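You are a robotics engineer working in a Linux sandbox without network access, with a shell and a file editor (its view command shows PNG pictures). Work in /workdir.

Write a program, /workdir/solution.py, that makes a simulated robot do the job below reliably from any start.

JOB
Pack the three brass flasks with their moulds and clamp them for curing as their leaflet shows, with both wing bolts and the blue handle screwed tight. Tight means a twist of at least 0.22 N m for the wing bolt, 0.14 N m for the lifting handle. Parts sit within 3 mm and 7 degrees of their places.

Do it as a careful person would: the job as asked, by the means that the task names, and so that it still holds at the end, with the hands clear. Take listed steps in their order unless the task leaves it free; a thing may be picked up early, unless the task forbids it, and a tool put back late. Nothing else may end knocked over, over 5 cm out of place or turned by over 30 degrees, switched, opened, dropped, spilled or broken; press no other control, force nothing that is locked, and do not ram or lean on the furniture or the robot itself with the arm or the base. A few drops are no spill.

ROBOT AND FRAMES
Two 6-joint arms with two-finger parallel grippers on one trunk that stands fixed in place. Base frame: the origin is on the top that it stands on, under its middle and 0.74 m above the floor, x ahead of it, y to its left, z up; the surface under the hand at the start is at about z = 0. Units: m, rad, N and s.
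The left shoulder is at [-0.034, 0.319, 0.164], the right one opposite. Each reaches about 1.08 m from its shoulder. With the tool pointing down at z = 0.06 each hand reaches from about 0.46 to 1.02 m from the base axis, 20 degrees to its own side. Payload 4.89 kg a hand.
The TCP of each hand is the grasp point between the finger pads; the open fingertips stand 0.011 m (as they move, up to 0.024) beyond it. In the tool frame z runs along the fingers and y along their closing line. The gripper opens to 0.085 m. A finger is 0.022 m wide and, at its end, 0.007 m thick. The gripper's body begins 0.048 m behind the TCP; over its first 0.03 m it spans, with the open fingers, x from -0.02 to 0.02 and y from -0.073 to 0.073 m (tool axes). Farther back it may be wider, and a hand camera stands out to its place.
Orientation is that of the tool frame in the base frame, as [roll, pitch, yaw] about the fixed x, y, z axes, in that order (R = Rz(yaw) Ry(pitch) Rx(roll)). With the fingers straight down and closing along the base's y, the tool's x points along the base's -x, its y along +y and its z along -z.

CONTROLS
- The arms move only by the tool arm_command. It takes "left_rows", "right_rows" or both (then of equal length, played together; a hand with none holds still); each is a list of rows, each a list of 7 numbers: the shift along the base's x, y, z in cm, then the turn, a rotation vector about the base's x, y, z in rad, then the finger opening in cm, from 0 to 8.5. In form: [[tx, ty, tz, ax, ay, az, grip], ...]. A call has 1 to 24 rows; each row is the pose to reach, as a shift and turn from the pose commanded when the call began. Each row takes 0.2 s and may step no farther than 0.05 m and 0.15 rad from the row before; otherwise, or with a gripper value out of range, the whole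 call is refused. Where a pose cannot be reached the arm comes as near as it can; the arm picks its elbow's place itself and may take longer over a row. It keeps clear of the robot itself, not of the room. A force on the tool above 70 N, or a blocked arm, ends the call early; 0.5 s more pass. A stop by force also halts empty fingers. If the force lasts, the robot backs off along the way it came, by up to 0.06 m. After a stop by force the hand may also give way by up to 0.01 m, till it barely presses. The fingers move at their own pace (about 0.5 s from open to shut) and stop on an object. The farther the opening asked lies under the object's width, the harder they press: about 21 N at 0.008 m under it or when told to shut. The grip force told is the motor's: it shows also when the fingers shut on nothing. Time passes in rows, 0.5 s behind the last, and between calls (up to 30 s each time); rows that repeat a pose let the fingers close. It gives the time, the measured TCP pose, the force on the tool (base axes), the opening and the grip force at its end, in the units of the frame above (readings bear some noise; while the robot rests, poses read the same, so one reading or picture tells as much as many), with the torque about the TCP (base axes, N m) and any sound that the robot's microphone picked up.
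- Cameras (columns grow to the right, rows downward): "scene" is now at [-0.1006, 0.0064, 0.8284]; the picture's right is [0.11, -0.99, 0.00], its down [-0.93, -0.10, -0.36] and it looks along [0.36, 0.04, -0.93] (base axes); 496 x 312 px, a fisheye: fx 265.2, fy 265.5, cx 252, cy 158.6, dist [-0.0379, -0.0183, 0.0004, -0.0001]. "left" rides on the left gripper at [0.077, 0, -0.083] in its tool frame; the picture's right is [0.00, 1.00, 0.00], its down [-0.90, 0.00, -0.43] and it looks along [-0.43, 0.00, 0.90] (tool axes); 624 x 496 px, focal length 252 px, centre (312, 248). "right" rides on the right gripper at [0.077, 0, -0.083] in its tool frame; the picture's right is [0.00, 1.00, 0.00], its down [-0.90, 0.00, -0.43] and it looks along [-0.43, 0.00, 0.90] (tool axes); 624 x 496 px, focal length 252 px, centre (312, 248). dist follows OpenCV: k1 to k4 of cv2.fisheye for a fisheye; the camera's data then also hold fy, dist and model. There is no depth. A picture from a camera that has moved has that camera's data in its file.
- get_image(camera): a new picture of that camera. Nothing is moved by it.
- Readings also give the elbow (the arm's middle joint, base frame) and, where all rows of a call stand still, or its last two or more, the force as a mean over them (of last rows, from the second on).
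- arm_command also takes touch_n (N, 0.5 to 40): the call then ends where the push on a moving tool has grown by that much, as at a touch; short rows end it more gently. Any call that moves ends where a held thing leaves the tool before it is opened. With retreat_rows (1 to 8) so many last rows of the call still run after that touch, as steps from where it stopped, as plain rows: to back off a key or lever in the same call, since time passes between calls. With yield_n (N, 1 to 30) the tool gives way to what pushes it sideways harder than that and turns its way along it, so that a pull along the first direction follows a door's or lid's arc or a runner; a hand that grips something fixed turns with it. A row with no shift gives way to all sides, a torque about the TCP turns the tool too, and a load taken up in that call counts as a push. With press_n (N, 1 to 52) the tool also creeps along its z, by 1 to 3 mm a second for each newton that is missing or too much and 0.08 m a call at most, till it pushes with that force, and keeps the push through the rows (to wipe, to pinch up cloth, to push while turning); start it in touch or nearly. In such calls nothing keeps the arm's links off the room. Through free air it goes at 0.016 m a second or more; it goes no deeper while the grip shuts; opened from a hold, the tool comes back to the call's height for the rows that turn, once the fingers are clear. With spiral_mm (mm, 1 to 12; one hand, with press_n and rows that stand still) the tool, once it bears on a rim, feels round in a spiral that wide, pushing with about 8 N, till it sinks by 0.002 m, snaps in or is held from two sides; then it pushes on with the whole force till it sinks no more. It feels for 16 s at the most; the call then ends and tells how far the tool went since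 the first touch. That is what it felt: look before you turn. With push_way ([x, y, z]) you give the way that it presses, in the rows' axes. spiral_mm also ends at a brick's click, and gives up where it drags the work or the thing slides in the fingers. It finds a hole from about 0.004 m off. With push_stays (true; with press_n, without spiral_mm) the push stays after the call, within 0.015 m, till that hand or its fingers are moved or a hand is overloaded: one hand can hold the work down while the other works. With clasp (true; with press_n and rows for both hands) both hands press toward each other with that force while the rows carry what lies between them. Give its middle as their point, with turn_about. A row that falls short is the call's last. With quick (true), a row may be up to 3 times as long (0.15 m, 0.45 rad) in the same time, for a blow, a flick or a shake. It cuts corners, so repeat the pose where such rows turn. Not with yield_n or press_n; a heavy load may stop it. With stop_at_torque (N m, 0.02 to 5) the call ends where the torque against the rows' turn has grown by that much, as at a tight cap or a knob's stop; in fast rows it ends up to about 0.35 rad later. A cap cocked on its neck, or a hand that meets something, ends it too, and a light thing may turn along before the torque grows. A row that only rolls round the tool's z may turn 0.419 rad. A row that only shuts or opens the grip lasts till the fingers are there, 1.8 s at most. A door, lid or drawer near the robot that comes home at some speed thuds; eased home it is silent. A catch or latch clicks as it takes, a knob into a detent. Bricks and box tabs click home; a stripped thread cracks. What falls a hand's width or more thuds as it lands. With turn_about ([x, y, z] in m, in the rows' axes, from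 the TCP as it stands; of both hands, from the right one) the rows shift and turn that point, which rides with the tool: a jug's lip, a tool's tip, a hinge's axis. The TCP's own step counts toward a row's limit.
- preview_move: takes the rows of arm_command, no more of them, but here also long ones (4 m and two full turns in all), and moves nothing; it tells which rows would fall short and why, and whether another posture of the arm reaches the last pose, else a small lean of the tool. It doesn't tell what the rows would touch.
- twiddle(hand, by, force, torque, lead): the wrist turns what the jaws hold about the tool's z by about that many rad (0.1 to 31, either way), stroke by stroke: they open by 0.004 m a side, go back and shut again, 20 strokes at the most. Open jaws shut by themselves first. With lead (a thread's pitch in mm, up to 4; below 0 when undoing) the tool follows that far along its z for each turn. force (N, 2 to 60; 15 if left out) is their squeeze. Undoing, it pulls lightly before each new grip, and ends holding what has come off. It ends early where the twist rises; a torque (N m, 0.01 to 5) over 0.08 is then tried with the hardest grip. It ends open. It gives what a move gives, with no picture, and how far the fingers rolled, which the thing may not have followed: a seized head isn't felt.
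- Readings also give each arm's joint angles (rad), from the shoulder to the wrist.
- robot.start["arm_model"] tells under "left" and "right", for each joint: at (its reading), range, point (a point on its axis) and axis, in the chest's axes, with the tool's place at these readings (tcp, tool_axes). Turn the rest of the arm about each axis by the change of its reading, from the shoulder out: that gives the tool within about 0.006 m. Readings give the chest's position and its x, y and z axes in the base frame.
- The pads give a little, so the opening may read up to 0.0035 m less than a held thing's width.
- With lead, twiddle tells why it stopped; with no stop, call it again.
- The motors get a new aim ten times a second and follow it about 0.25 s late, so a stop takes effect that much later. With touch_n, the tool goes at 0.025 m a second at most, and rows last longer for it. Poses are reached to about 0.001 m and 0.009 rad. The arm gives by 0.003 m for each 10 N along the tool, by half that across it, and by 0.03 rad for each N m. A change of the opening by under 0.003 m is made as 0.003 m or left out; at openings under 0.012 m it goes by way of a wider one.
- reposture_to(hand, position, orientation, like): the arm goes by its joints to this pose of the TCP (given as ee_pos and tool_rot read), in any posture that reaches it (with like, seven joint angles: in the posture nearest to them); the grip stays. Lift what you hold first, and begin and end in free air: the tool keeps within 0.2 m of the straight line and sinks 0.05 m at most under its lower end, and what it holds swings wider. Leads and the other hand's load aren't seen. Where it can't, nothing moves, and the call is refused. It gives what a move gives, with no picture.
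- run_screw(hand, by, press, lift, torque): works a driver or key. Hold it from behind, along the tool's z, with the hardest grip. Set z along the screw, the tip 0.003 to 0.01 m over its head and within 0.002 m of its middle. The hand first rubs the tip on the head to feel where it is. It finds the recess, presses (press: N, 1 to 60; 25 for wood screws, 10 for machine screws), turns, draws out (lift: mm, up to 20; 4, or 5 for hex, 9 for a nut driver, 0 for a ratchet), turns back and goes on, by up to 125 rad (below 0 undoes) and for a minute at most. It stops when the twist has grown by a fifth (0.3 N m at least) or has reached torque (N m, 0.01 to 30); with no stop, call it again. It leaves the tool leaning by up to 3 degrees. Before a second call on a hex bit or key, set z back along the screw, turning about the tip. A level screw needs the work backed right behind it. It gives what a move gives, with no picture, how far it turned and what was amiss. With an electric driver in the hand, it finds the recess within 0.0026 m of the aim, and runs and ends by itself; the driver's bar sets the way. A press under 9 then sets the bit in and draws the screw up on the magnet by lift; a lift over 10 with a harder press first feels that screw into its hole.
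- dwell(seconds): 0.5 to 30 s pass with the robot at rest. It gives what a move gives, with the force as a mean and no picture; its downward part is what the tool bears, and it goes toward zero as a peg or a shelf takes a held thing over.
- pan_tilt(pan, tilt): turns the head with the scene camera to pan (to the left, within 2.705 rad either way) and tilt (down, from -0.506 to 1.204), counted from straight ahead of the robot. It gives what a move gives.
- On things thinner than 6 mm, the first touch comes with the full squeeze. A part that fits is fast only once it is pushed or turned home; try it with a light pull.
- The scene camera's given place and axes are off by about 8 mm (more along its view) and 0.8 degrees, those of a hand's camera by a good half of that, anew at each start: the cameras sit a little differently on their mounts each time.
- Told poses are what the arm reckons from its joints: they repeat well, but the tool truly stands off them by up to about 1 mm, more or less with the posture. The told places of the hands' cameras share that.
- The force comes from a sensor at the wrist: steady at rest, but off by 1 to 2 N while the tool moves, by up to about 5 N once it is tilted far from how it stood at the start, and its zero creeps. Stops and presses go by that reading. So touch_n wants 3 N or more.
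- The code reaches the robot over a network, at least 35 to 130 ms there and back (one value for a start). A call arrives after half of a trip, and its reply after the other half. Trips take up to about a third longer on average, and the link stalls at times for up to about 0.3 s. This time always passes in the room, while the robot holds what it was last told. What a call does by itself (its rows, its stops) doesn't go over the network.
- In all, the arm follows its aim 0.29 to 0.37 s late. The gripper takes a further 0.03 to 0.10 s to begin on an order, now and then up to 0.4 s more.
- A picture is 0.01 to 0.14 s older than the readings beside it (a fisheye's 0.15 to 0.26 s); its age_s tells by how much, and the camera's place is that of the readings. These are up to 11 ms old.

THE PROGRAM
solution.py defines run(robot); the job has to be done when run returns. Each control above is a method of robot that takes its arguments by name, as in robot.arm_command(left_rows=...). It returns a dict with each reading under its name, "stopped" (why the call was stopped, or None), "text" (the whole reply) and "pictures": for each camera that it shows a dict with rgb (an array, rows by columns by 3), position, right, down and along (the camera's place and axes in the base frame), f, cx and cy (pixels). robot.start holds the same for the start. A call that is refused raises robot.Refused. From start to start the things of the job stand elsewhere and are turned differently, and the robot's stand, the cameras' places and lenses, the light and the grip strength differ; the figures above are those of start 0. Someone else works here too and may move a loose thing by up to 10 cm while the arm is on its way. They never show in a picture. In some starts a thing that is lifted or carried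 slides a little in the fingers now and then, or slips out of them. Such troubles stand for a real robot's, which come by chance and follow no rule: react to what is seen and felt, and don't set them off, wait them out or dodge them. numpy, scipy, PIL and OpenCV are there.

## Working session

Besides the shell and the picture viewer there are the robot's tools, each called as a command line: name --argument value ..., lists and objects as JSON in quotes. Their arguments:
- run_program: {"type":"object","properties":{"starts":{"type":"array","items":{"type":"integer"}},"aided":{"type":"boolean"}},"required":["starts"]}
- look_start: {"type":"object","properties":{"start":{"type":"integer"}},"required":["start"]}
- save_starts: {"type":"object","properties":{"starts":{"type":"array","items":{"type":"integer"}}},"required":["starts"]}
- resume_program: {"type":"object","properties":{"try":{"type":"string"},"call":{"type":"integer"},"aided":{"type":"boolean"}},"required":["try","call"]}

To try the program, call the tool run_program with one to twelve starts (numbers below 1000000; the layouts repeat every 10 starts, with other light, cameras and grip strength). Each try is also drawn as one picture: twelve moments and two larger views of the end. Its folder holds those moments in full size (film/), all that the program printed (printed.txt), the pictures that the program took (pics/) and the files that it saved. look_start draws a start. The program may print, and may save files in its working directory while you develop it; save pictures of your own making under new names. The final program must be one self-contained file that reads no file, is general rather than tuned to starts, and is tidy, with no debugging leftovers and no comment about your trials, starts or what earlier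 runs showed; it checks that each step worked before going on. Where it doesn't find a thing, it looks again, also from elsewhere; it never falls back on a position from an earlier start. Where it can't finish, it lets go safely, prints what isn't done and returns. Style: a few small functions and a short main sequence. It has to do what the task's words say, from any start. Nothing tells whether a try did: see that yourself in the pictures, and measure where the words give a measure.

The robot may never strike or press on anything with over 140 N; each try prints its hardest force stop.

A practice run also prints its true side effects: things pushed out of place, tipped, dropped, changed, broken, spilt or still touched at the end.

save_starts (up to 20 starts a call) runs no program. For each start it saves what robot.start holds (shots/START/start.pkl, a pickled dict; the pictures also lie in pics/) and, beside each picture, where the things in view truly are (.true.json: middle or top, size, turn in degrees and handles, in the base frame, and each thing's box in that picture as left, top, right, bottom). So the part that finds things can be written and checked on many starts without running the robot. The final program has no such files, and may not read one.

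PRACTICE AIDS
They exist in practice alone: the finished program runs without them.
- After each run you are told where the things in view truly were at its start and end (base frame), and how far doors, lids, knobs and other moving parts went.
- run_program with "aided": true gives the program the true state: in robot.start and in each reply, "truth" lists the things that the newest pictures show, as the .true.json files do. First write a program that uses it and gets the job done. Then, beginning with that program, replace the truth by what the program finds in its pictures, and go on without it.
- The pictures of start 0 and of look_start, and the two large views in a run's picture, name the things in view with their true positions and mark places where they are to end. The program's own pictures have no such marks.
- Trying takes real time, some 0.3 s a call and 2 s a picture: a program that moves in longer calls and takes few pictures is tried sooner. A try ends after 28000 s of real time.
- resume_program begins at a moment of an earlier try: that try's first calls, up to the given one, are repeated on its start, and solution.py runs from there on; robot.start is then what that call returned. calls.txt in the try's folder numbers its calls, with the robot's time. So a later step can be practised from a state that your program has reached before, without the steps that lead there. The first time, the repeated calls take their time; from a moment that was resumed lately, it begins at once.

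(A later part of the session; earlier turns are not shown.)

run_program --starts '[51,52,56,60,61,62,63,64,65,67,68,69]'

```text
start 51: the program ran to its end; ended at 1249 s after 716 calls; force stops 0; side effects: none; picture: runs/046_start51/film.png
truly, at the start (base frame, m): flask clamp base middle [0.268, -0.152, 0.031], turned -92.0 degrees; lower flask half middle [0.18, -0.043, 0.015], turned -93.0 degrees; bridge mould middle [0.329, 0.103, 0.013], turned -98.0 degrees; upper flask half middle [0.142, -0.266, 0.009], turned -108.0 degrees; flask lid middle [0.242, -0.438, 0.006], turned -111.0 degrees; lower flask half middle [0.266, -0.003, 0.015], turned -78.0 degrees; bridge mould middle [0.403, 0.129, 0.013], turned -107.0 degrees; upper flask half middle [0.347, -0.329, 0.009], turned -98.0 degrees; flask lid middle [0.367, -0.461, 0.006], turned -75.0 degrees; lower flask half middle [0.394, 0.005, 0.015], turned -86.0 degrees; bridge mould middle [0.164, 0.087, 0.013], turned -69.0 degrees; upper flask half middle [0.462, -0.081, 0.009], turned -89.0 degrees; flask lid middle [0.465, -0.217, 0.006], turned -77.0 degrees; pressure plate middle [0.364, -0.148, 0.01], turned -97.0 degrees; clamp spring middle [0.473, 0.013, 0.013], turned -81.0 degrees; clamp spring middle [0.494, 0.081, 0.013], turned -112.0 degrees
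truly, at the end (base frame, m): flask clamp base middle [0.268, -0.152, 0.031], turned -92.0 degrees; lower flask half middle [0.268, -0.152, 0.112], turned -93.0 degrees; upper flask half middle [0.267, -0.152, 0.039], turned -92.0 degrees; flask lid middle [0.267, -0.152, 0.051], turned -92.0 degrees; lower flask half middle [0.268, -0.152, 0.026], turned -92.0 degrees; upper flask half middle [0.268, -0.152, 0.082], turned -92.0 degrees; flask lid middle [0.268, -0.152, 0.094], turned -92.0 degrees; lower flask half middle [0.268, -0.152, 0.069], turned -93.0 degrees; upper flask half middle [0.268, -0.152, 0.125], turned -93.0 degrees; flask lid middle [0.268, -0.152, 0.137], turned -92.0 degrees; pressure plate middle [0.268, -0.152, 0.151], turned -91.0 degrees; clamp spring middle [0.266, -0.213, 0.168], turned -78.0 degrees; clamp spring middle [0.269, -0.092, 0.168], turned -102.0 degrees; wing bolt middle [0.269, -0.092, 0.128], turned -64.0 degrees; wing bolt middle [0.266, -0.212, 0.128], turned -71.0 degrees; lifting handle middle [0.268, -0.152, 0.177], turned -90.0 degrees
Looking again: the left hand does not hold its part.
Looking again: the fingers met something beside the spring.
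Looking again: the fingers met something beside the spring.
Done.

start 52: the program ran to its end; ended at 1499 s after 819 calls; force stops 0; side effects: none; picture: runs/046_start52/film.png
truly, at the start (base frame, m): flask clamp base middle [0.254, -0.151, 0.031], turned -108.0 degrees; lower flask half middle [0.24, 0.003, 0.015], turned -110.0 degrees; bridge mould middle [0.344, 0.12, 0.013], turned -96.0 degrees; upper flask half middle [0.251, -0.294, 0.009], turned -88.0 degrees; flask lid middle [0.141, -0.298, 0.006], turned -113.0 degrees; lower flask half middle [0.343, 0.007, 0.015], turned -92.0 degrees; bridge mould middle [0.408, 0.122, 0.013], turned -74.0 degrees; upper flask half middle [0.331, -0.321, 0.009], turned -102.0 degrees; flask lid middle [0.227, -0.454, 0.006], turned -119.0 degrees; lower flask half middle [0.408, -0.005, 0.015], turned -89.0 degrees; bridge mould middle [0.147, 0.037, 0.013], turned -100.0 degrees; upper flask half middle [0.477, -0.086, 0.009], turned -91.0 degrees; flask lid middle [0.472, -0.234, 0.006], turned -92.0 degrees; pressure plate middle [0.41, -0.198, 0.01], turned -89.0 degrees; clamp spring middle [0.413, -0.088, 0.013], turned -83.0 degrees; clamp spring middle [0.483, 0.072, 0.013], turned -71.0 degrees
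truly, at the end (base frame, m): flask clamp base middle [0.254, -0.151, 0.031], turned -108.0 degrees; lower flask half middle [0.254, -0.151, 0.112], turned -108.0 degrees; upper flask half middle [0.254, -0.151, 0.039], turned -108.0 degrees; flask lid middle [0.255, -0.151, 0.094], turned -108.0 degrees; lower flask half middle [0.254, -0.15, 0.026], turned -108.0 degrees; upper flask half middle [0.254, -0.151, 0.125], turned -109.0 degrees; flask lid middle [0.254, -0.152, 0.051], turned -109.0 degrees; lower flask half middle [0.254, -0.152, 0.069], turned -108.0 degrees; upper flask half middle [0.254, -0.152, 0.082], turned -108.0 degrees; flask lid middle [0.254, -0.151, 0.137], turned -108.0 degrees; pressure plate middle [0.254, -0.15, 0.151], turned -108.0 degrees; clamp spring middle [0.272, -0.093, 0.168], turned -24.0 degrees; clamp spring middle [0.235, -0.207, 0.168], turned -55.0 degrees; wing bolt middle [0.272, -0.093, 0.128], turned -91.0 degrees; wing bolt middle [0.236, -0.208, 0.128], turned -89.0 degrees; lifting handle middle [0.254, -0.15, 0.177], turned -110.0 degrees
Looking again: the blue mould is not where it should be.
Looking again: the left hand does not hold its part.
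Looking again: the fallen lower half had to be laid down anew.
Looking again: the fallen lower half had to be laid down anew.
Looking again: the left hand does not hold its part.
Done.

start 56: the program ran to its end; ended at 1087 s after 495 calls; force stops 0; side effects: none; picture: runs/046_start56/film.png
truly, at the start (base frame, m): flask clamp base middle [0.286, -0.361, 0.031], turned -80.0 degrees; lower flask half middle [0.18, -0.293, 0.015], turned -97.0 degrees; bridge mould middle [0.325, -0.092, 0.013], turned -106.0 degrees; upper flask half middle [0.192, -0.491, 0.009], turned -86.0 degrees; flask lid middle [0.18, -0.648, 0.006], turned -74.0 degrees; lower flask half middle [0.281, -0.205, 0.015], turned -104.0 degrees; bridge mould middle [0.442, -0.088, 0.013], turned -96.0 degrees; upper flask half middle [0.277, -0.511, 0.009], turned -84.0 degrees; flask lid middle [0.308, -0.626, 0.006], turned -101.0 degrees; lower flask half middle [0.384, -0.199, 0.015], turned -88.0 degrees; bridge mould middle [0.151, -0.17, 0.013], turned -109.0 degrees; upper flask half middle [0.473, -0.291, 0.009], turned -90.0 degrees; flask lid middle [0.488, -0.413, 0.006], turned -84.0 degrees; pressure plate middle [0.399, -0.361, 0.01], turned -87.0 degrees; clamp spring middle [0.476, -0.209, 0.013], turned -98.0 degrees; clamp spring middle [0.467, -0.163, 0.013], turned -82.0 degrees
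truly, at the end (base frame, m): flask clamp base middle [0.29, -0.354, 0.031], turned -85.0 degrees; lower flask half middle [0.291, -0.357, 0.069], turned -85.0 degrees; upper flask half middle [0.291, -0.357, 0.082], turned -85.0 degrees; flask lid middle [0.29, -0.356, 0.051], turned -85.0 degrees; lower flask half middle [0.29, -0.355, 0.026], turned -85.0 degrees; upper flask half middle [0.29, -0.356, 0.039], turned -85.0 degrees; flask lid middle [0.292, -0.358, 0.094], turned -85.0 degrees; lower flask half middle [0.292, -0.359, 0.112], turned -84.0 degrees; upper flask half middle [0.292, -0.36, 0.125], turned -84.0 degrees; flask lid middle [0.292, -0.359, 0.137], turned -84.0 degrees; pressure plate middle [0.399, -0.361, 0.01], turned -87.0 degrees; clamp spring middle [0.476, -0.209, 0.013], turned -98.0 degrees; wing bolt middle [0.467, -0.508, 0.081], turned -22.0 degrees; wing bolt middle [0.428, -0.604, 0.081], turned -22.0 degrees; lifting handle middle [0.449, -0.556, 0.056], turned -112.0 degrees; mounted upper cast middle [0.339, 0.015, 0.019], turned -90.0 degrees
Looking again: the upper half had to be slid out of a cramped place.
Looking again: the left hand does not hold its part.
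Looking again: the left hand does not hold its part.
Looking again: the left hand does not hold its part.
Looking again: the left hand does not hold its part.
Looking again: the left hand does not hold its part.
Looking again: the base had to be drawn within reach.
Looking again: the left hand does not hold its part.
Looking again: the left hand does not hold its part.
Stopped: too many mishaps in one step. Not in place: pressure plate, handle, spring, spring, wing bolt, wing bolt. In place but not tight: nothing.

start 60: the program ran to its end; ended at 3868 s after 1423 calls; force stops 0; side effects: none; picture: runs/046_start60/film.png
truly, at the start (base frame, m): flask clamp base middle [0.289, -0.143, 0.031], turned -95.0 degrees; lower flask half middle [0.129, -0.122, 0.015], turned -56.0 degrees; bridge mould middle [0.326, 0.129, 0.013], turned -81.0 degrees; upper flask half middle [0.178, -0.299, 0.009], turned -56.0 degrees; flask lid middle [0.228, -0.459, 0.006], turned -81.0 degrees; lower flask half middle [0.349, 0.005, 0.015], turned -83.0 degrees; bridge mould middle [0.407, 0.123, 0.013], turned -104.0 degrees; upper flask half middle [0.281, -0.317, 0.009], turned -99.0 degrees; flask lid middle [0.355, -0.468, 0.006], turned -68.0 degrees; lower flask half middle [0.419, -0.003, 0.015], turned -90.0 degrees; bridge mould middle [0.163, 0.111, 0.013], turned -114.0 degrees; upper flask half middle [0.495, -0.095, 0.009], turned -83.0 degrees; flask lid middle [0.457, -0.214, 0.006], turned -79.0 degrees; pressure plate middle [0.376, -0.156, 0.01], turned -96.0 degrees; clamp spring middle [0.478, 0.027, 0.013], turned -68.0 degrees; clamp spring middle [0.479, 0.126, 0.013], turned -75.0 degrees
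truly, at the end (base frame, m): flask clamp base middle [0.289, -0.143, 0.031], turned -95.0 degrees; lower flask half middle [0.292, -0.143, 0.112], turned 85.0 degrees; upper flask half middle [0.29, -0.143, 0.039], turned -96.0 degrees; flask lid middle [0.291, -0.143, 0.051], turned -97.0 degrees; lower flask half middle [0.292, -0.142, 0.069], turned -98.0 degrees; upper flask half middle [0.292, -0.143, 0.125], turned -95.0 degrees; flask lid middle [0.292, -0.143, 0.094], turned 85.0 degrees; lower flask half middle [0.29, -0.143, 0.026], turned -96.0 degrees; upper flask half middle [0.292, -0.142, 0.082], turned -98.0 degrees; flask lid middle [0.291, -0.143, 0.137], turned -95.0 degrees; pressure plate middle [0.289, -0.142, 0.151], turned -95.0 degrees; clamp spring middle [0.295, -0.082, 0.168], turned -70.0 degrees; clamp spring middle [0.284, -0.202, 0.168], turned -89.0 degrees; wing bolt middle [0.284, -0.202, 0.128], turned -94.0 degrees; wing bolt middle [0.294, -0.083, 0.128], turned -77.0 degrees; lifting handle middle [0.289, -0.142, 0.177], turned -98.0 degrees
Looking again: the left hand does not hold its part.
Looking again: the fallen lower half had to be laid down anew.
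Looking again: the left hand does not hold its part.
Looking again: the left hand does not hold its part.
Looking again: the wing bolt is not to be found.
Looking again: the wing bolt is not to be found.
Looking again: the wing bolt is not to be found.
Looking again: the wing bolt is not to be found.
Looking again: the wing bolt is not to be found.
Done.

start 61: the program ran to its end; ended at 1144 s after 655 calls; force stops 0; side effects: none; picture: runs/046_start61/film.png
truly, at the start (base frame, m): flask clamp base middle [0.268, -0.152, 0.031], turned -92.0 degrees; lower flask half middle [0.18, -0.043, 0.015], turned -93.0 degrees; bridge mould middle [0.329, 0.103, 0.013], turned -98.0 degrees; upper flask half middle [0.142, -0.266, 0.009], turned -108.0 degrees; flask lid middle [0.242, -0.438, 0.006], turned -111.0 degrees; lower flask half middle [0.266, -0.003, 0.015], turned -78.0 degrees; bridge mould middle [0.403, 0.129, 0.013], turned -107.0 degrees; upper flask half middle [0.347, -0.329, 0.009], turned -98.0 degrees; flask lid middle [0.367, -0.461, 0.006], turned -75.0 degrees; lower flask half middle [0.394, 0.005, 0.015], turned -86.0 degrees; bridge mould middle [0.164, 0.087, 0.013], turned -69.0 degrees; upper flask half middle [0.462, -0.081, 0.009], turned -89.0 degrees; flask lid middle [0.465, -0.217, 0.006], turned -77.0 degrees; pressure plate middle [0.364, -0.148, 0.01], turned -97.0 degrees; clamp spring middle [0.473, 0.013, 0.013], turned -81.0 degrees; clamp spring middle [0.494, 0.081, 0.013], turned -112.0 degrees
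truly, at the end (base frame, m): flask clamp base middle [0.268, -0.152, 0.031], turned -92.0 degrees; lower flask half middle [0.267, -0.153, 0.112], turned -93.0 degrees; upper flask half middle [0.269, -0.152, 0.039], turned -92.0 degrees; flask lid middle [0.268, -0.152, 0.051], turned -92.0 degrees; lower flask half middle [0.269, -0.152, 0.026], turned -92.0 degrees; upper flask half middle [0.267, -0.152, 0.082], turned -90.0 degrees; flask lid middle [0.267, -0.152, 0.094], turned -92.0 degrees; lower flask half middle [0.267, -0.152, 0.069], turned -91.0 degrees; upper flask half middle [0.267, -0.153, 0.125], turned -93.0 degrees; flask lid middle [0.268, -0.153, 0.137], turned -93.0 degrees; pressure plate middle [0.267, -0.152, 0.151], turned -92.0 degrees; clamp spring middle [0.269, -0.092, 0.168], turned -81.0 degrees; clamp spring middle [0.265, -0.213, 0.168], turned -115.0 degrees; wing bolt middle [0.27, -0.092, 0.128], turned -62.0 degrees; wing bolt middle [0.266, -0.212, 0.128], turned -63.0 degrees; lifting handle middle [0.267, -0.152, 0.177], turned -92.0 degrees
Looking again: the yellow mould is not where it should be.
Done.

start 62: the program ran to its end; ended at 1226 s after 698 calls; force stops 0; side effects: none; picture: runs/046_start62/film.png
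truly, at the start (base frame, m): flask clamp base middle [0.254, -0.151, 0.031], turned -108.0 degrees; lower flask half middle [0.24, 0.003, 0.015], turned -110.0 degrees; bridge mould middle [0.344, 0.12, 0.013], turned -96.0 degrees; upper flask half middle [0.251, -0.294, 0.009], turned -88.0 degrees; flask lid middle [0.141, -0.298, 0.006], turned -113.0 degrees; lower flask half middle [0.343, 0.007, 0.015], turned -92.0 degrees; bridge mould middle [0.408, 0.122, 0.013], turned -74.0 degrees; upper flask half middle [0.331, -0.321, 0.009], turned -102.0 degrees; flask lid middle [0.227, -0.454, 0.006], turned -119.0 degrees; lower flask half middle [0.408, -0.005, 0.015], turned -89.0 degrees; bridge mould middle [0.147, 0.037, 0.013], turned -100.0 degrees; upper flask half middle [0.477, -0.086, 0.009], turned -91.0 degrees; flask lid middle [0.472, -0.234, 0.006], turned -92.0 degrees; pressure plate middle [0.41, -0.198, 0.01], turned -89.0 degrees; clamp spring middle [0.413, -0.088, 0.013], turned -83.0 degrees; clamp spring middle [0.483, 0.072, 0.013], turned -71.0 degrees
truly, at the end (base frame, m): flask clamp base middle [0.254, -0.151, 0.031], turned -108.0 degrees; lower flask half middle [0.254, -0.151, 0.112], turned -108.0 degrees; upper flask half middle [0.254, -0.151, 0.039], turned -108.0 degrees; flask lid middle [0.254, -0.151, 0.094], turned -108.0 degrees; lower flask half middle [0.254, -0.151, 0.026], turned -108.0 degrees; upper flask half middle [0.254, -0.151, 0.125], turned -108.0 degrees; flask lid middle [0.254, -0.151, 0.051], turned -108.0 degrees; lower flask half middle [0.254, -0.151, 0.069], turned -108.0 degrees; upper flask half middle [0.254, -0.151, 0.082], turned -108.0 degrees; flask lid middle [0.254, -0.151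, 0.137], turned -108.0 degrees; pressure plate middle [0.254, -0.151, 0.151], turned -107.0 degrees; clamp spring middle [0.235, -0.209, 0.168], turned -67.0 degrees; clamp spring middle [0.271, -0.094, 0.168], turned -55.0 degrees; wing bolt middle [0.272, -0.093, 0.128], turned -87.0 degrees; wing bolt middle [0.236, -0.208, 0.128], turned -84.0 degrees; lifting handle middle [0.254, -0.151, 0.177], turned -79.0 degrees
Looking again: the left hand does not hold its part.
Looking again: the fallen blue mould had to be laid down anew.
Done.

start 63: the program ran to its end; ended at 1160 s after 684 calls; force stops 0; side effects: none; picture: runs/046_start63/film.png
truly, at the start (base frame, m): flask clamp base middle [0.286, -0.16, 0.031], turned -92.0 degrees; lower flask half middle [0.192, -0.033, 0.015], turned -111.0 degrees; bridge mould middle [0.341, 0.121, 0.013], turned -77.0 degrees; upper flask half middle [0.129, -0.171, 0.009], turned -87.0 degrees; flask lid middle [0.229, -0.435, 0.006], turned -83.0 degrees; lower flask half middle [0.276, -0.011, 0.015], turned -83.0 degrees; bridge mould middle [0.409, 0.107, 0.013], turned -101.0 degrees; upper flask half middle [0.367, -0.319, 0.009], turned -57.0 degrees; flask lid middle [0.33, -0.446, 0.006], turned -75.0 degrees; lower flask half middle [0.389, 0.003, 0.015], turned -93.0 degrees; bridge mould middle [0.237, 0.145, 0.013], turned -74.0 degrees; upper flask half middle [0.487, -0.098, 0.009], turned -90.0 degrees; flask lid middle [0.486, -0.222, 0.006], turned -91.0 degrees; pressure plate middle [0.409, -0.17, 0.01], turned -87.0 degrees; clamp spring middle [0.454, -0.014, 0.013], turned -90.0 degrees; clamp spring middle [0.453, 0.031, 0.013], turned -82.0 degrees
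truly, at the end (base frame, m): flask clamp base middle [0.286, -0.16, 0.031], turned -92.0 degrees; lower flask half middle [0.287, -0.161, 0.069], turned -92.0 degrees; upper flask half middle [0.287, -0.161, 0.082], turned -92.0 degrees; flask lid middle [0.287, -0.161, 0.094], turned -92.0 degrees; lower flask half middle [0.287, -0.16, 0.026], turned -92.0 degrees; upper flask half middle [0.287, -0.16, 0.039], turned -92.0 degrees; flask lid middle [0.288, -0.161, 0.051], turned -92.0 degrees; lower flask half middle [0.287, -0.161, 0.112], turned -93.0 degrees; upper flask half middle [0.288, -0.161, 0.125], turned -93.0 degrees; flask lid middle [0.288, -0.161, 0.137], turned -92.0 degrees; pressure plate middle [0.287, -0.16, 0.151], turned -92.0 degrees; clamp spring middle [0.285, -0.22, 0.168], turned -88.0 degrees; clamp spring middle [0.289, -0.1, 0.168], turned -82.0 degrees; wing bolt middle [0.289, -0.1, 0.128], turned -71.0 degrees; wing bolt middle [0.284, -0.22, 0.128], turned -76.0 degrees; lifting handle middle [0.287, -0.16, 0.177], turned -97.0 degrees
Looking again: the arm fell short.
Looking again: the lid had to be slid out of a cramped place.
Done.

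start 64: the program ran to its end; ended at 805 s after 330 calls; force stops 0; side effects: fk base is still touched; picture: runs/046_start64/film.png
truly, at the start (base frame, m): flask clamp base middle [0.258, -0.157, 0.031], turned -91.0 degrees; lower flask half middle [0.161, -0.101, 0.015], turned -90.0 degrees; bridge mould middle [0.439, 0.028, 0.013], turned -80.0 degrees; upper flask half middle [0.185, -0.312, 0.009], turned -84.0 degrees; flask lid middle [0.261, -0.456, 0.006], turned -97.0 degrees; lower flask half middle [0.253, 0.006, 0.015], turned -88.0 degrees; bridge mould middle [0.409, 0.109, 0.013], turned -89.0 degrees; upper flask half middle [0.334, -0.312, 0.009], turned -91.0 degrees; flask lid middle [0.345, -0.451, 0.006], turned -92.0 degrees; lower flask half middle [0.365, 0.004, 0.015], turned -99.0 degrees; bridge mould middle [0.168, 0.08, 0.013], turned -96.0 degrees; upper flask half middle [0.46, -0.119, 0.009], turned -88.0 degrees; flask lid middle [0.483, -0.229, 0.006], turned -90.0 degrees; pressure plate middle [0.384, -0.153, 0.01], turned -96.0 degrees; clamp spring middle [0.446, -0.035, 0.013], turned -92.0 degrees; clamp spring middle [0.462, 0.133, 0.013], turned -78.0 degrees
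truly, at the end (base frame, m): flask clamp base middle [0.256, -0.157, 0.031], turned -91.0 degrees; lower flask half middle [0.161, -0.101, 0.015], turned -90.0 degrees; bridge mould middle [0.218, 0.009, 0.019], turned 179.0 degrees; upper flask half middle [0.185, -0.312, 0.009], turned -84.0 degrees; flask lid middle [0.261, -0.456, 0.006], turned -97.0 degrees; lower flask half middle [0.255, -0.157, 0.026], turned -91.0 degrees; bridge mould middle [0.409, 0.109, 0.013], turned -89.0 degrees; upper flask half middle [0.334, -0.312, 0.009], turned -91.0 degrees; lower flask half middle [0.365, 0.004, 0.015], turned -99.0 degrees; bridge mould middle [0.168, 0.08, 0.013], turned -96.0 degrees; upper flask half middle [0.46, -0.119, 0.009], turned -88.0 degrees; pressure plate middle [0.384, -0.153, 0.01], turned -96.0 degrees; clamp spring middle [0.446, -0.035, 0.013], turned -92.0 degrees; clamp spring middle [0.462, 0.133, 0.013], turned -78.0 degrees; wing bolt middle [0.413, -0.37, 0.081], turned 38.0 degrees; wing bolt middle [0.477, -0.451, 0.081], turned 38.0 degrees
Looking again: the left hand does not hold its part.
Looking again: the fallen yellow mould had to be laid down anew.
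Looking again: the left hand does not hold its part.
Looking again: the left hand does not hold its part.
Looking again: the left hand does not hold its part.
Looking again: the left hand does not hold its part.
Looking again: the left hand does not hold its part.
Looking again: the left hand does not hold its part.
Stopped: too many mishaps in one step. Not in place: pressure plate, handle, yellow mould, blue mould, pink mould, upper half, lid, lower half, upper half, lid, lower half, upper half, lid, spring, spring, wing bolt, wing bolt. In place but not tight: nothing.

start 65: the program ran to its end; ended at 1115 s after 678 calls; force stops 0; side effects: none; picture: runs/046_start65/film.png
truly, at the start (base frame, m): flask clamp base middle [0.265, -0.161, 0.031], turned -86.0 degrees; lower flask half middle [0.207, -0.016, 0.015], turned -77.0 degrees; bridge mould middle [0.313, 0.092, 0.013], turned -88.0 degrees; upper flask half middle [0.23, -0.306, 0.009], turned -92.0 degrees; flask lid middle [0.136, -0.303, 0.006], turned -98.0 degrees; lower flask half middle [0.32, -0.007, 0.015], turned -90.0 degrees; bridge mould middle [0.388, 0.135, 0.013], turned -91.0 degrees; upper flask half middle [0.319, -0.31, 0.009], turned -104.0 degrees; flask lid middle [0.295, -0.427, 0.006], turned -57.0 degrees; lower flask half middle [0.393, 0.005, 0.015], turned -99.0 degrees; bridge mould middle [0.127, -0.008, 0.013], turned -118.0 degrees; upper flask half middle [0.466, -0.072, 0.009], turned -86.0 degrees; flask lid middle [0.457, -0.212, 0.006], turned -98.0 degrees; pressure plate middle [0.361, -0.15, 0.01], turned -74.0 degrees; clamp spring middle [0.472, 0.028, 0.013], turned -88.0 degrees; clamp spring middle [0.467, 0.128, 0.013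], turned -101.0 degrees
truly, at the end (base frame, m): flask clamp base middle [0.265, -0.161, 0.031], turned -86.0 degrees; lower flask half middle [0.265, -0.162, 0.069], turned -87.0 degrees; upper flask half middle [0.265, -0.161, 0.082], turned -87.0 degrees; flask lid middle [0.265, -0.161, 0.051], turned -87.0 degrees; lower flask half middle [0.265, -0.161, 0.112], turned -87.0 degrees; upper flask half middle [0.265, -0.161, 0.039], turned -87.0 degrees; flask lid middle [0.264, -0.161, 0.094], turned -87.0 degrees; lower flask half middle [0.265, -0.161, 0.026], turned -87.0 degrees; upper flask half middle [0.265, -0.162, 0.125], turned -87.0 degrees; flask lid middle [0.265, -0.162, 0.137], turned -88.0 degrees; pressure plate middle [0.264, -0.161, 0.151], turned -87.0 degrees; clamp spring middle [0.268, -0.221, 0.168], turned -84.0 degrees; clamp spring middle [0.261, -0.101, 0.168], turned -93.0 degrees; wing bolt middle [0.261, -0.101, 0.128], turned -77.0 degrees; wing bolt middle [0.268, -0.221, 0.128], turned -64.0 degrees; lifting handle middle [0.264, -0.161, 0.177], turned -51.0 degrees
Looking again: the left hand does not hold its part.
Done.

start 67: the program ran to its end; ended at 1183 s after 660 calls; force stops 0; side effects: none; picture: runs/046_start67/film.png
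truly, at the start (base frame, m): flask clamp base middle [0.297, -0.155, 0.031], turned -77.0 degrees; lower flask half middle [0.118, -0.056, 0.015], turned -64.0 degrees; bridge mould middle [0.364, 0.131, 0.013], turned -87.0 degrees; upper flask half middle [0.175, -0.325, 0.009], turned -119.0 degrees; flask lid middle [0.209, -0.465, 0.006], turned -109.0 degrees; lower flask half middle [0.327, 0.001, 0.015], turned -113.0 degrees; bridge mould middle [0.433, 0.114, 0.013], turned -95.0 degrees; upper flask half middle [0.307, -0.313, 0.009], turned -84.0 degrees; flask lid middle [0.317, -0.428, 0.006], turned -108.0 degrees; lower flask half middle [0.415, -0.004, 0.015], turned -88.0 degrees; bridge mould middle [0.206, 0.126, 0.013], turned -73.0 degrees; upper flask half middle [0.475, -0.109, 0.009], turned -89.0 degrees; flask lid middle [0.465, -0.226, 0.006], turned -93.0 degrees; pressure plate middle [0.398, -0.194, 0.01], turned -95.0 degrees; clamp spring middle [0.48, -0.018, 0.013], turned -124.0 degrees; clamp spring middle [0.479, 0.035, 0.013], turned -86.0 degrees
truly, at the end (base frame, m): flask clamp base middle [0.297, -0.155, 0.031], turned -77.0 degrees; lower flask half middle [0.297, -0.154, 0.026], turned -78.0 degrees; upper flask half middle [0.297, -0.154, 0.039], turned -78.0 degrees; flask lid middle [0.297, -0.154, 0.051], turned -77.0 degrees; lower flask half middle [0.298, -0.155, 0.069], turned -78.0 degrees; upper flask half middle [0.299, -0.154, 0.125], turned -79.0 degrees; flask lid middle [0.298, -0.155, 0.094], turned -79.0 degrees; lower flask half middle [0.3, -0.155, 0.112], turned -79.0 degrees; upper flask half middle [0.298, -0.155, 0.082], turned -78.0 degrees; flask lid middle [0.299, -0.155, 0.137],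 turned -79.0 degrees; pressure plate middle [0.298, -0.155, 0.151], turned -78.0 degrees; clamp spring middle [0.285, -0.096, 0.168], turned -115.0 degrees; clamp spring middle [0.31, -0.214, 0.168], turned -68.0 degrees; wing bolt middle [0.284, -0.096, 0.128], turned -45.0 degrees; wing bolt middle [0.31, -0.213, 0.128], turned -63.0 degrees; lifting handle middle [0.298, -0.155, 0.177], turned -63.0 degrees
Looking again: the lid had to be slid out of a cramped place.
Done.

start 68: the program ran to its end; ended at 1012 s after 626 calls; force stops 0; side effects: none; picture: runs/046_start68/film.png
truly, at the start (base frame, m): flask clamp base middle [0.312, -0.159, 0.031], turned -91.0 degrees; lower flask half middle [0.142, -0.046, 0.015], turned -100.0 degrees; bridge mould middle [0.419, 0.046, 0.013], turned -84.0 degrees; upper flask half middle [0.191, -0.273, 0.009], turned -60.0 degrees; flask lid middle [0.266, -0.429, 0.006], turned -92.0 degrees; lower flask half middle [0.22, -0.022, 0.015], turned -99.0 degrees; bridge mould middle [0.41, 0.134, 0.013], turned -77.0 degrees; upper flask half middle [0.325, -0.297, 0.009], turned -86.0 degrees; flask lid middle [0.405, -0.405, 0.006], turned -98.0 degrees; lower flask half middle [0.396, -0.05, 0.015], turned -89.0 degrees; bridge mould middle [0.22, 0.085, 0.013], turned -68.0 degrees; upper flask half middle [0.472, -0.063, 0.009], turned -87.0 degrees; flask lid middle [0.48, -0.214, 0.006], turned -82.0 degrees; pressure plate middle [0.4, -0.188, 0.01], turned -96.0 degrees; clamp spring middle [0.501, 0.013, 0.013], turned -79.0 degrees; clamp spring middle [0.488, 0.099, 0.013], turned -100.0 degrees
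truly, at the end (base frame, m): flask clamp base middle [0.312, -0.159, 0.031], turned -91.0 degrees; lower flask half middle [0.312, -0.159, 0.026], turned -91.0 degrees; upper flask half middle [0.312, -0.16, 0.039], turned -91.0 degrees; flask lid middle [0.313, -0.16, 0.137], turned -91.0 degrees; lower flask half middle [0.313, -0.16, 0.069], turned -92.0 degrees; upper flask half middle [0.312, -0.16, 0.082], turned -92.0 degrees; flask lid middle [0.313, -0.159, 0.051], turned -91.0 degrees; lower flask half middle [0.313, -0.16, 0.112], turned -91.0 degrees; upper flask half middle [0.313, -0.16, 0.125], turned -91.0 degrees; flask lid middle [0.312, -0.16, 0.094], turned -91.0 degrees; pressure plate middle [0.312, -0.159, 0.151], turned -91.0 degrees; clamp spring middle [0.31, -0.219, 0.168], turned -77.0 degrees; clamp spring middle [0.313, -0.099, 0.168], turned -99.0 degrees; wing bolt middle [0.313, -0.099, 0.128], turned -67.0 degrees; wing bolt middle [0.311, -0.219, 0.128], turned -64.0 degrees; lifting handle middle [0.312, -0.159, 0.177], turned -98.0 degrees
Done.

start 69: the program ran to its end; ended at 960 s after 608 calls; force stops 0; side effects: none; picture: runs/046_start69/film.png
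truly, at the start (base frame, m): flask clamp base middle [0.263, -0.154, 0.031], turned -100.0 degrees; lower flask half middle [0.142, -0.019, 0.015], turned -98.0 degrees; bridge mould middle [0.311, 0.116, 0.013], turned -80.0 degrees; upper flask half middle [0.198, -0.314, 0.009], turned -103.0 degrees; flask lid middle [0.216, -0.447, 0.006], turned -114.0 degrees; lower flask half middle [0.278, 0.0, 0.015], turned -77.0 degrees; bridge mould middle [0.42, 0.116, 0.013], turned -102.0 degrees; upper flask half middle [0.309, -0.311, 0.009], turned -91.0 degrees; flask lid middle [0.313, -0.44, 0.006], turned -99.0 degrees; lower flask half middle [0.383, 0.0, 0.015], turned -78.0 degrees; bridge mould middle [0.184, 0.111, 0.013], turned -57.0 degrees; upper flask half middle [0.471, -0.157, 0.009], turned -96.0 degrees; flask lid middle [0.491, -0.278, 0.006], turned -87.0 degrees; pressure plate middle [0.4, -0.143, 0.01], turned -84.0 degrees; clamp spring middle [0.511, -0.065, 0.013], turned -83.0 degrees; clamp spring middle [0.453, -0.031, 0.013], turned -62.0 degrees
truly, at the end (base frame, m): flask clamp base middle [0.263, -0.154, 0.031], turned -100.0 degrees; lower flask half middle [0.263, -0.155, 0.026], turned -100.0 degrees; upper flask half middle [0.262, -0.154, 0.039], turned -100.0 degrees; flask lid middle [0.262, -0.154, 0.051], turned -100.0 degrees; lower flask half middle [0.262, -0.155, 0.069], turned -101.0 degrees; upper flask half middle [0.262, -0.155, 0.082], turned -100.0 degrees; flask lid middle [0.262, -0.155, 0.094], turned -100.0 degrees; lower flask half middle [0.263, -0.154, 0.112], turned -100.0 degrees; upper flask half middle [0.262, -0.155, 0.125], turned -101.0 degrees; flask lid middle [0.263, -0.155, 0.137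], turned -100.0 degrees; pressure plate middle [0.262, -0.154, 0.151], turned -100.0 degrees; clamp spring middle [0.252, -0.212, 0.168], turned -78.0 degrees; clamp spring middle [0.273, -0.094, 0.168], turned -78.0 degrees; wing bolt middle [0.273, -0.095, 0.127], turned -123.0 degrees; wing bolt middle [0.252, -0.213, 0.128], turned -15.0 degrees; lifting handle middle [0.262, -0.154, 0.177], turned -66.0 degrees
Done.
```

```bash
cd /workdir/runs; echo 56; sed -n '/== reach/,$p' 046_start56/log.txt | cut -c1-260 | head -50; echo 64; grep -v "sight_load\|set_down" 046_start64/log.txt | cut -c1-260 | head -60
```

```text
56
 279  652.4 == reach
 285  666.2    ! left stopped in row 17 (left hand): the held thing left the tool; the commanded pose is now the measured one [] [-0.4, -0.5, -0.6]
 285  666.2    play failed: the left hand does not hold its part miss [ 0.1 -6.9 -0.3  0.1 -0.1 -0.1] F [-0.4 -0.5 -0.6] at [ 274.5 -269.8   61.3] q [1.02, 0.6, 1.82, 2.9, 1.39, -0.32] 
 285  666.2 draw_in_reach  FAILED the left hand does not hold its part
 285  666.2 == recover
 309  710.1 refit 0.3 base+12 s 0.60 moved [-0.1  0.4 -0.1] 
 309  710.1 recover [('handl', [450.0, -558.0, 27.0], 0)]
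 309  710.1 == reach
 315  727.9    ! left stopped in row 17 (left hand): the held thing left the tool; the commanded pose is now the measured one [] [-1.1, -1.2, -0.3]
 315  727.9    play failed: the left hand does not hold its part miss [ 0.7 -6.1 -0.3 -0.1 -0.1 -0.1] F [-1.1 -1.2 -0.3] at [ 277.9 -268.3   61.3] q [1.01, 0.6, 1.82, 2.9, 1.37, -0.35] 
 315  727.9 draw_in_reach  FAILED the left hand does not hold its part
 315  727.9 == recover
 338  770.1 refit 0.3 base+12 s 0.59 moved [-0.1  0.4 -0.1] 
 338  770.1 recover [('handl', [450.0, -558.0, 27.0], 0)]
 338  770.1 == reach
 344  788.1    ! left stopped in row 18 (left hand): the held thing left the tool; the commanded pose is now the measured one [] [-0.9, -1.0, 0.0]
 344  788.1    play failed: the left hand does not hold its part miss [ 0.3 -4.9 -0.2 -0.2  0.2  0. ] F [-0.9 -1.   0. ] at [ 279.3 -266.6   61.5] q [1.0, 0.59, 1.82, 2.9, 1.36, -0.37] 
 344  788.1 draw_in_reach  FAILED the left hand does not hold its part
 344  788.1 == recover
 367  830.8 refit 0.3 base+12 s 0.57 moved [-0.1  0.4 -0.1] 
 367  830.8 recover [('handl', [450.0, -558.0, 27.0], 0)]
 367  830.8 == reach
 373  849.6    ! left stopped in row 20 (left hand): the held thing left the tool; the commanded pose is now the measured one [] [-1.5, -0.2, -0.2]
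 373  849.6    play failed: the left hand does not hold its part miss [-0.1  2.8 -0.7  0.4 -0.1 -0.1] F [-1.5 -0.2 -0.2] at [ 280.3 -267.7   60.8] q [1.0, 0.6, 1.81, 2.88, 1.36, -0.39] 
 373  849.6 draw_in_reach  FAILED the left hand does not hold its part
 373  849.6 == recover
 396  892.0 refit 0.3 base+12 s 0.58 moved [-0.   0.3 -0.1] 
 396  892.0 recover [('handl', [450.0, -558.0, 27.0], 0)]
 396  892.0 == reach
 402  909.9    ! left stopped in row 19 (left hand): the held thing left the tool; the commanded pose is now the measured one [] [-1.7, -0.9, -0.3]
 402  909.9    play failed: the left hand does not hold its part miss [-0.  -4.9  0.4 -0.2 -0.1 -0.2] F [-1.7 -0.9 -0.3] at [ 281.7 -265.2   62.1] q [0.99, 0.59, 1.82, 2.89, 1.35, -0.4] 
 402  909.9 draw_in_reach  FAILED the left hand does not hold its part
 402  909.9 == recover
 426  953.0 refit 0.3 base+12 s 0.56 moved [-0.1  0.3  0.3] 
 426  953.0 recover [('handl', [450.0, -558.0, 27.0], 0)]
 426  953.0 == reach
 434  973.8 draw_in_reach  FAILED the base had to be drawn within reach
 434  973.8 == recover
 457 1014.0 refit 0.3 base+12 s 0.40 moved [-0.5 -1.6  0.4] 
 457 1014.0 recover [('handl', [450.0, -558.0, 27.0], 0)]
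 457 1014.0 == reach
 463 1027.8    ! left stopped in row 9 (left hand): the held thing left the tool; the commanded pose is now the measured one [] [-0.7, -1.4, -1.1]
 463 1027.8    play failed: the left hand does not hold its part miss [ -0.1 -16.   -0.3   0.3  -0.1  -0.1] F [-0.7 -1.4 -1.1] at [ 282.1 -266.2   61.4] q [0.99, 0.59, 1.82, 2.88, 1.34, -0.43] 
 463 1027.8 draw_in_reach  FAILED the left hand does not hold its part
 463 1027.8 == recover
 487 1070.3 refit 0.3 base+12 s 0.40 moved [-0.2 -0.8  0.3] 
 487 1070.3 recover [('handl', [450.0, -558.0, 27.0], 0)]
 487 1070.3 == reach
 493 1084.4    ! left stopped in row 12 (left hand): the held thing left the tool; the commanded pose is now the measured one [] [-1.4, -1.1, -0.1]
 493 1084.4    play failed: the left hand does not hold its part miss [  0.7 -11.9  -0.2   0.   -0.1   0.1] F [-1.4 -1.1 -0.1] at [ 283.  -264.    61.5] q [0.99, 0.59, 1.82, 2.88, 1.34, -0.43] 
64
  16   26.0 recognise 6 views, missing []
  27   61.4 calibrate left [-2.4 -4.  -3.8  0.3 -1.5  1.2  1.8] s 0.63
  42  106.0 calibrate right [-0.2  2.6  0.7  2.5 -3.3  5.9  0.2] s 0.49
  42  106.0 == lower half
  46  121.0 refit 0.5 lower half+0 s 0.70 moved [0.3 0.1 0. ] 
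  50  128.4 take lower half left cost 0.5 tilt 1 aside 0 w 0.0480 g 39.5
  53  132.2 refit 0.3 base+0 s 0.68 moved [ 0.4  0.1 -0. ] 
  58  140.6 refit 0.3 base+0 s 0.61 moved [-0.1 -0.2  0. ] 
  58  140.6 refit 0.4 lower half+0 s 0.73 moved [-0.1 -1.  -0.5] 
  58  140.6 insert lower half on seat [ -0.   -0.8 179.5] on base [ -0.   -0.8 179.5]
  58  140.6 == yellow mould
  60  143.4 refit 0.5 yellow mould+0 s 0.56 moved [ 0.1 -1.2 -0.8] 
  64  150.2 take yellow mould left cost 0.1 tilt 1 aside 0 w 0.0384 g 32.2
  65  152.6    ! left stopped in row 6 (left hand): the held thing left the tool; the commanded pose is now the measured one [] [0.4, 0.4, 0.1]
  65  152.6    play failed: the left hand does not hold its part miss [42.2 29.  -5.5  0.3 -0.   2.3] F [0.4 0.4 0.1] at [ 300.4 -127.5  114.7] q [0.93, 0.36, 1.76, 2.12, 1.57, -0.62] 
  65  152.6 insert  yellow mould  FAILED the left hand does not hold its part
  65  152.6 == recover
  86  189.3 refit 0.3 base+1 s 0.59 moved [0.  0.2 0.1] 
  95  224.7 examine yellow mould 4 views 0.68 at [336.2 -62.   17.6] tilt 163 
  95  224.7 find_again yellow mould from [439.4  28.4   0. ] to [336.8 -58.9  27.5] tilt 163 fallen True 
  95  224.7 recover [('handl', [447.0, -409.0, 27.0], 0), ('yello', [337.0, -59.0, 27.0], 163)]
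  95  224.7 == yellow mould
  97  243.4 refit 0.4 yellow mould+0 s 0.52 moved [-0.3 -0.5 -1.5] 
 101  250.1 take yellow mould left cost 12.8 tilt 30 aside 0 w 0.0584 g 27.5
 107  264.3 lay_down left at [217.8  -6.1  19.5] tilt 90
 107  264.3 insert  yellow mould  FAILED the fallen yellow mould had to be laid down anew
 107  264.3 == recover
 128  300.7 refit 0.3 base+1 s 0.60 moved [-0.   0.3  0.2] 
 137  334.1 examine yellow mould 4 views 0.53 at [ 256.6 -156.5   21.3] tilt 178 
 137  334.1 find_again yellow mould from [217.8  -6.1  19.5] to [ 257.  -156.4   31.7] tilt 178 fallen True 
 137  334.1 recover [('handl', [447.0, -409.0, 27.0], 0), ('yello', [257.0, -156.0, 32.0], 178)]
 137  334.1 == yellow mould
 139  347.6 refit 0.4 yellow mould+0 s 0.95 moved [ 0.3 -0.3  0.1] 
 142  352.6    play failed: the left hand does not hold its part miss [-0.1 -0.5  1.1 -0.4 -0.2  0.2] F [2.4 1.6 7.9] at [ 257.1 -176.3   43.2] q [1.16, 1.04, 0.82, 0.97, 1.89, 2.85] 
 142  352.6 take  yellow mould  FAILED the left hand does not hold its part
 142  352.6 insert  yellow mould  FAILED the left hand does not hold its part
 142  352.6 == recover
 165  392.1 refit 0.3 base+1 s 0.57 moved [-0.1  0.1  0.2] 
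 174  424.4 examine yellow mould 4 views 0.50 at [ 254.6 -159.9   27.2] tilt 176 
 174  424.4 find_again yellow mould from [ 257.3 -156.7   31.7] to [ 253.9 -159.6   37.5] tilt 176 fallen True 
 174  424.4 recover [('handl', [447.0, -409.0, 27.0], 0), ('yello', [254.0, -160.0, 38.0], 176)]
 174  424.4 == yellow mould
 176  436.2 refit 0.4 yellow mould+0 s 0.64 moved [ 0.8 -2.2 -6.1] 
 179  441.2    play failed: the left hand does not hold its part miss [ 1.7 -0.5  0.6 -0.  -0.3 -0.1] F [ 6.  -3.8  4.6] at [ 253.4 -181.2   48.4] q [1.21, 1.02, 0.87, 1.02, 2.0, 2.9] 
 179  441.2 take  yellow mould  FAILED the left hand does not hold its part
 179  441.2 insert  yellow mould  FAILED the left hand does not hold its part
 179  441.2 == recover
 203  482.5 refit 0.3 base+1 s 0.53 moved [-0.   0.3  0.2] 
 212  515.9 examine yellow mould 4 views 0.54 at [ 254.7 -156.5   21.6] tilt 178 
 212  515.9 find_again yellow mould from [ 254.7 -161.8   37.5] to [ 255.  -156.4   31.9] tilt 178 fallen True 
 212  515.9 recover [('handl', [447.0, -409.0, 27.0], 0), ('yello', [255.0, -156.0, 32.0], 178)]
 212  515.9 == yellow mould
 214  527.4 refit 0.4 yellow mould+0 s 0.91 moved [-0.1 -0.   0.3] 
 217  532.5    play failed: the left hand does not hold its part miss [ 0.9 -0.6  1.2 -0.2 -0.2  0.1] F [ 3.3 -1.1  5.6] at [ 255.9 -176.1   43.4] q [1.16, 1.04, 0.82, 0.97, 1.89, 2.87] 
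 217  532.5 take  yellow mould  FAILED the left hand does not hold its part
 217  532.5 insert  yellow mould  FAILED the left hand does not hold its part
 217  532.5 == recover
 240  573.1 refit 0.3 base+1 s 0.55 moved [0.  0.3 0.1] 
 249  606.1 examine yellow mould 4 views 0.51 at [ 255.  -155.5   22.6] tilt 178 
 249  606.1 find_again yellow mould from [ 254.9 -156.4   31.9] to [ 254.7 -155.3   33. ] tilt 178 fallen True 
```

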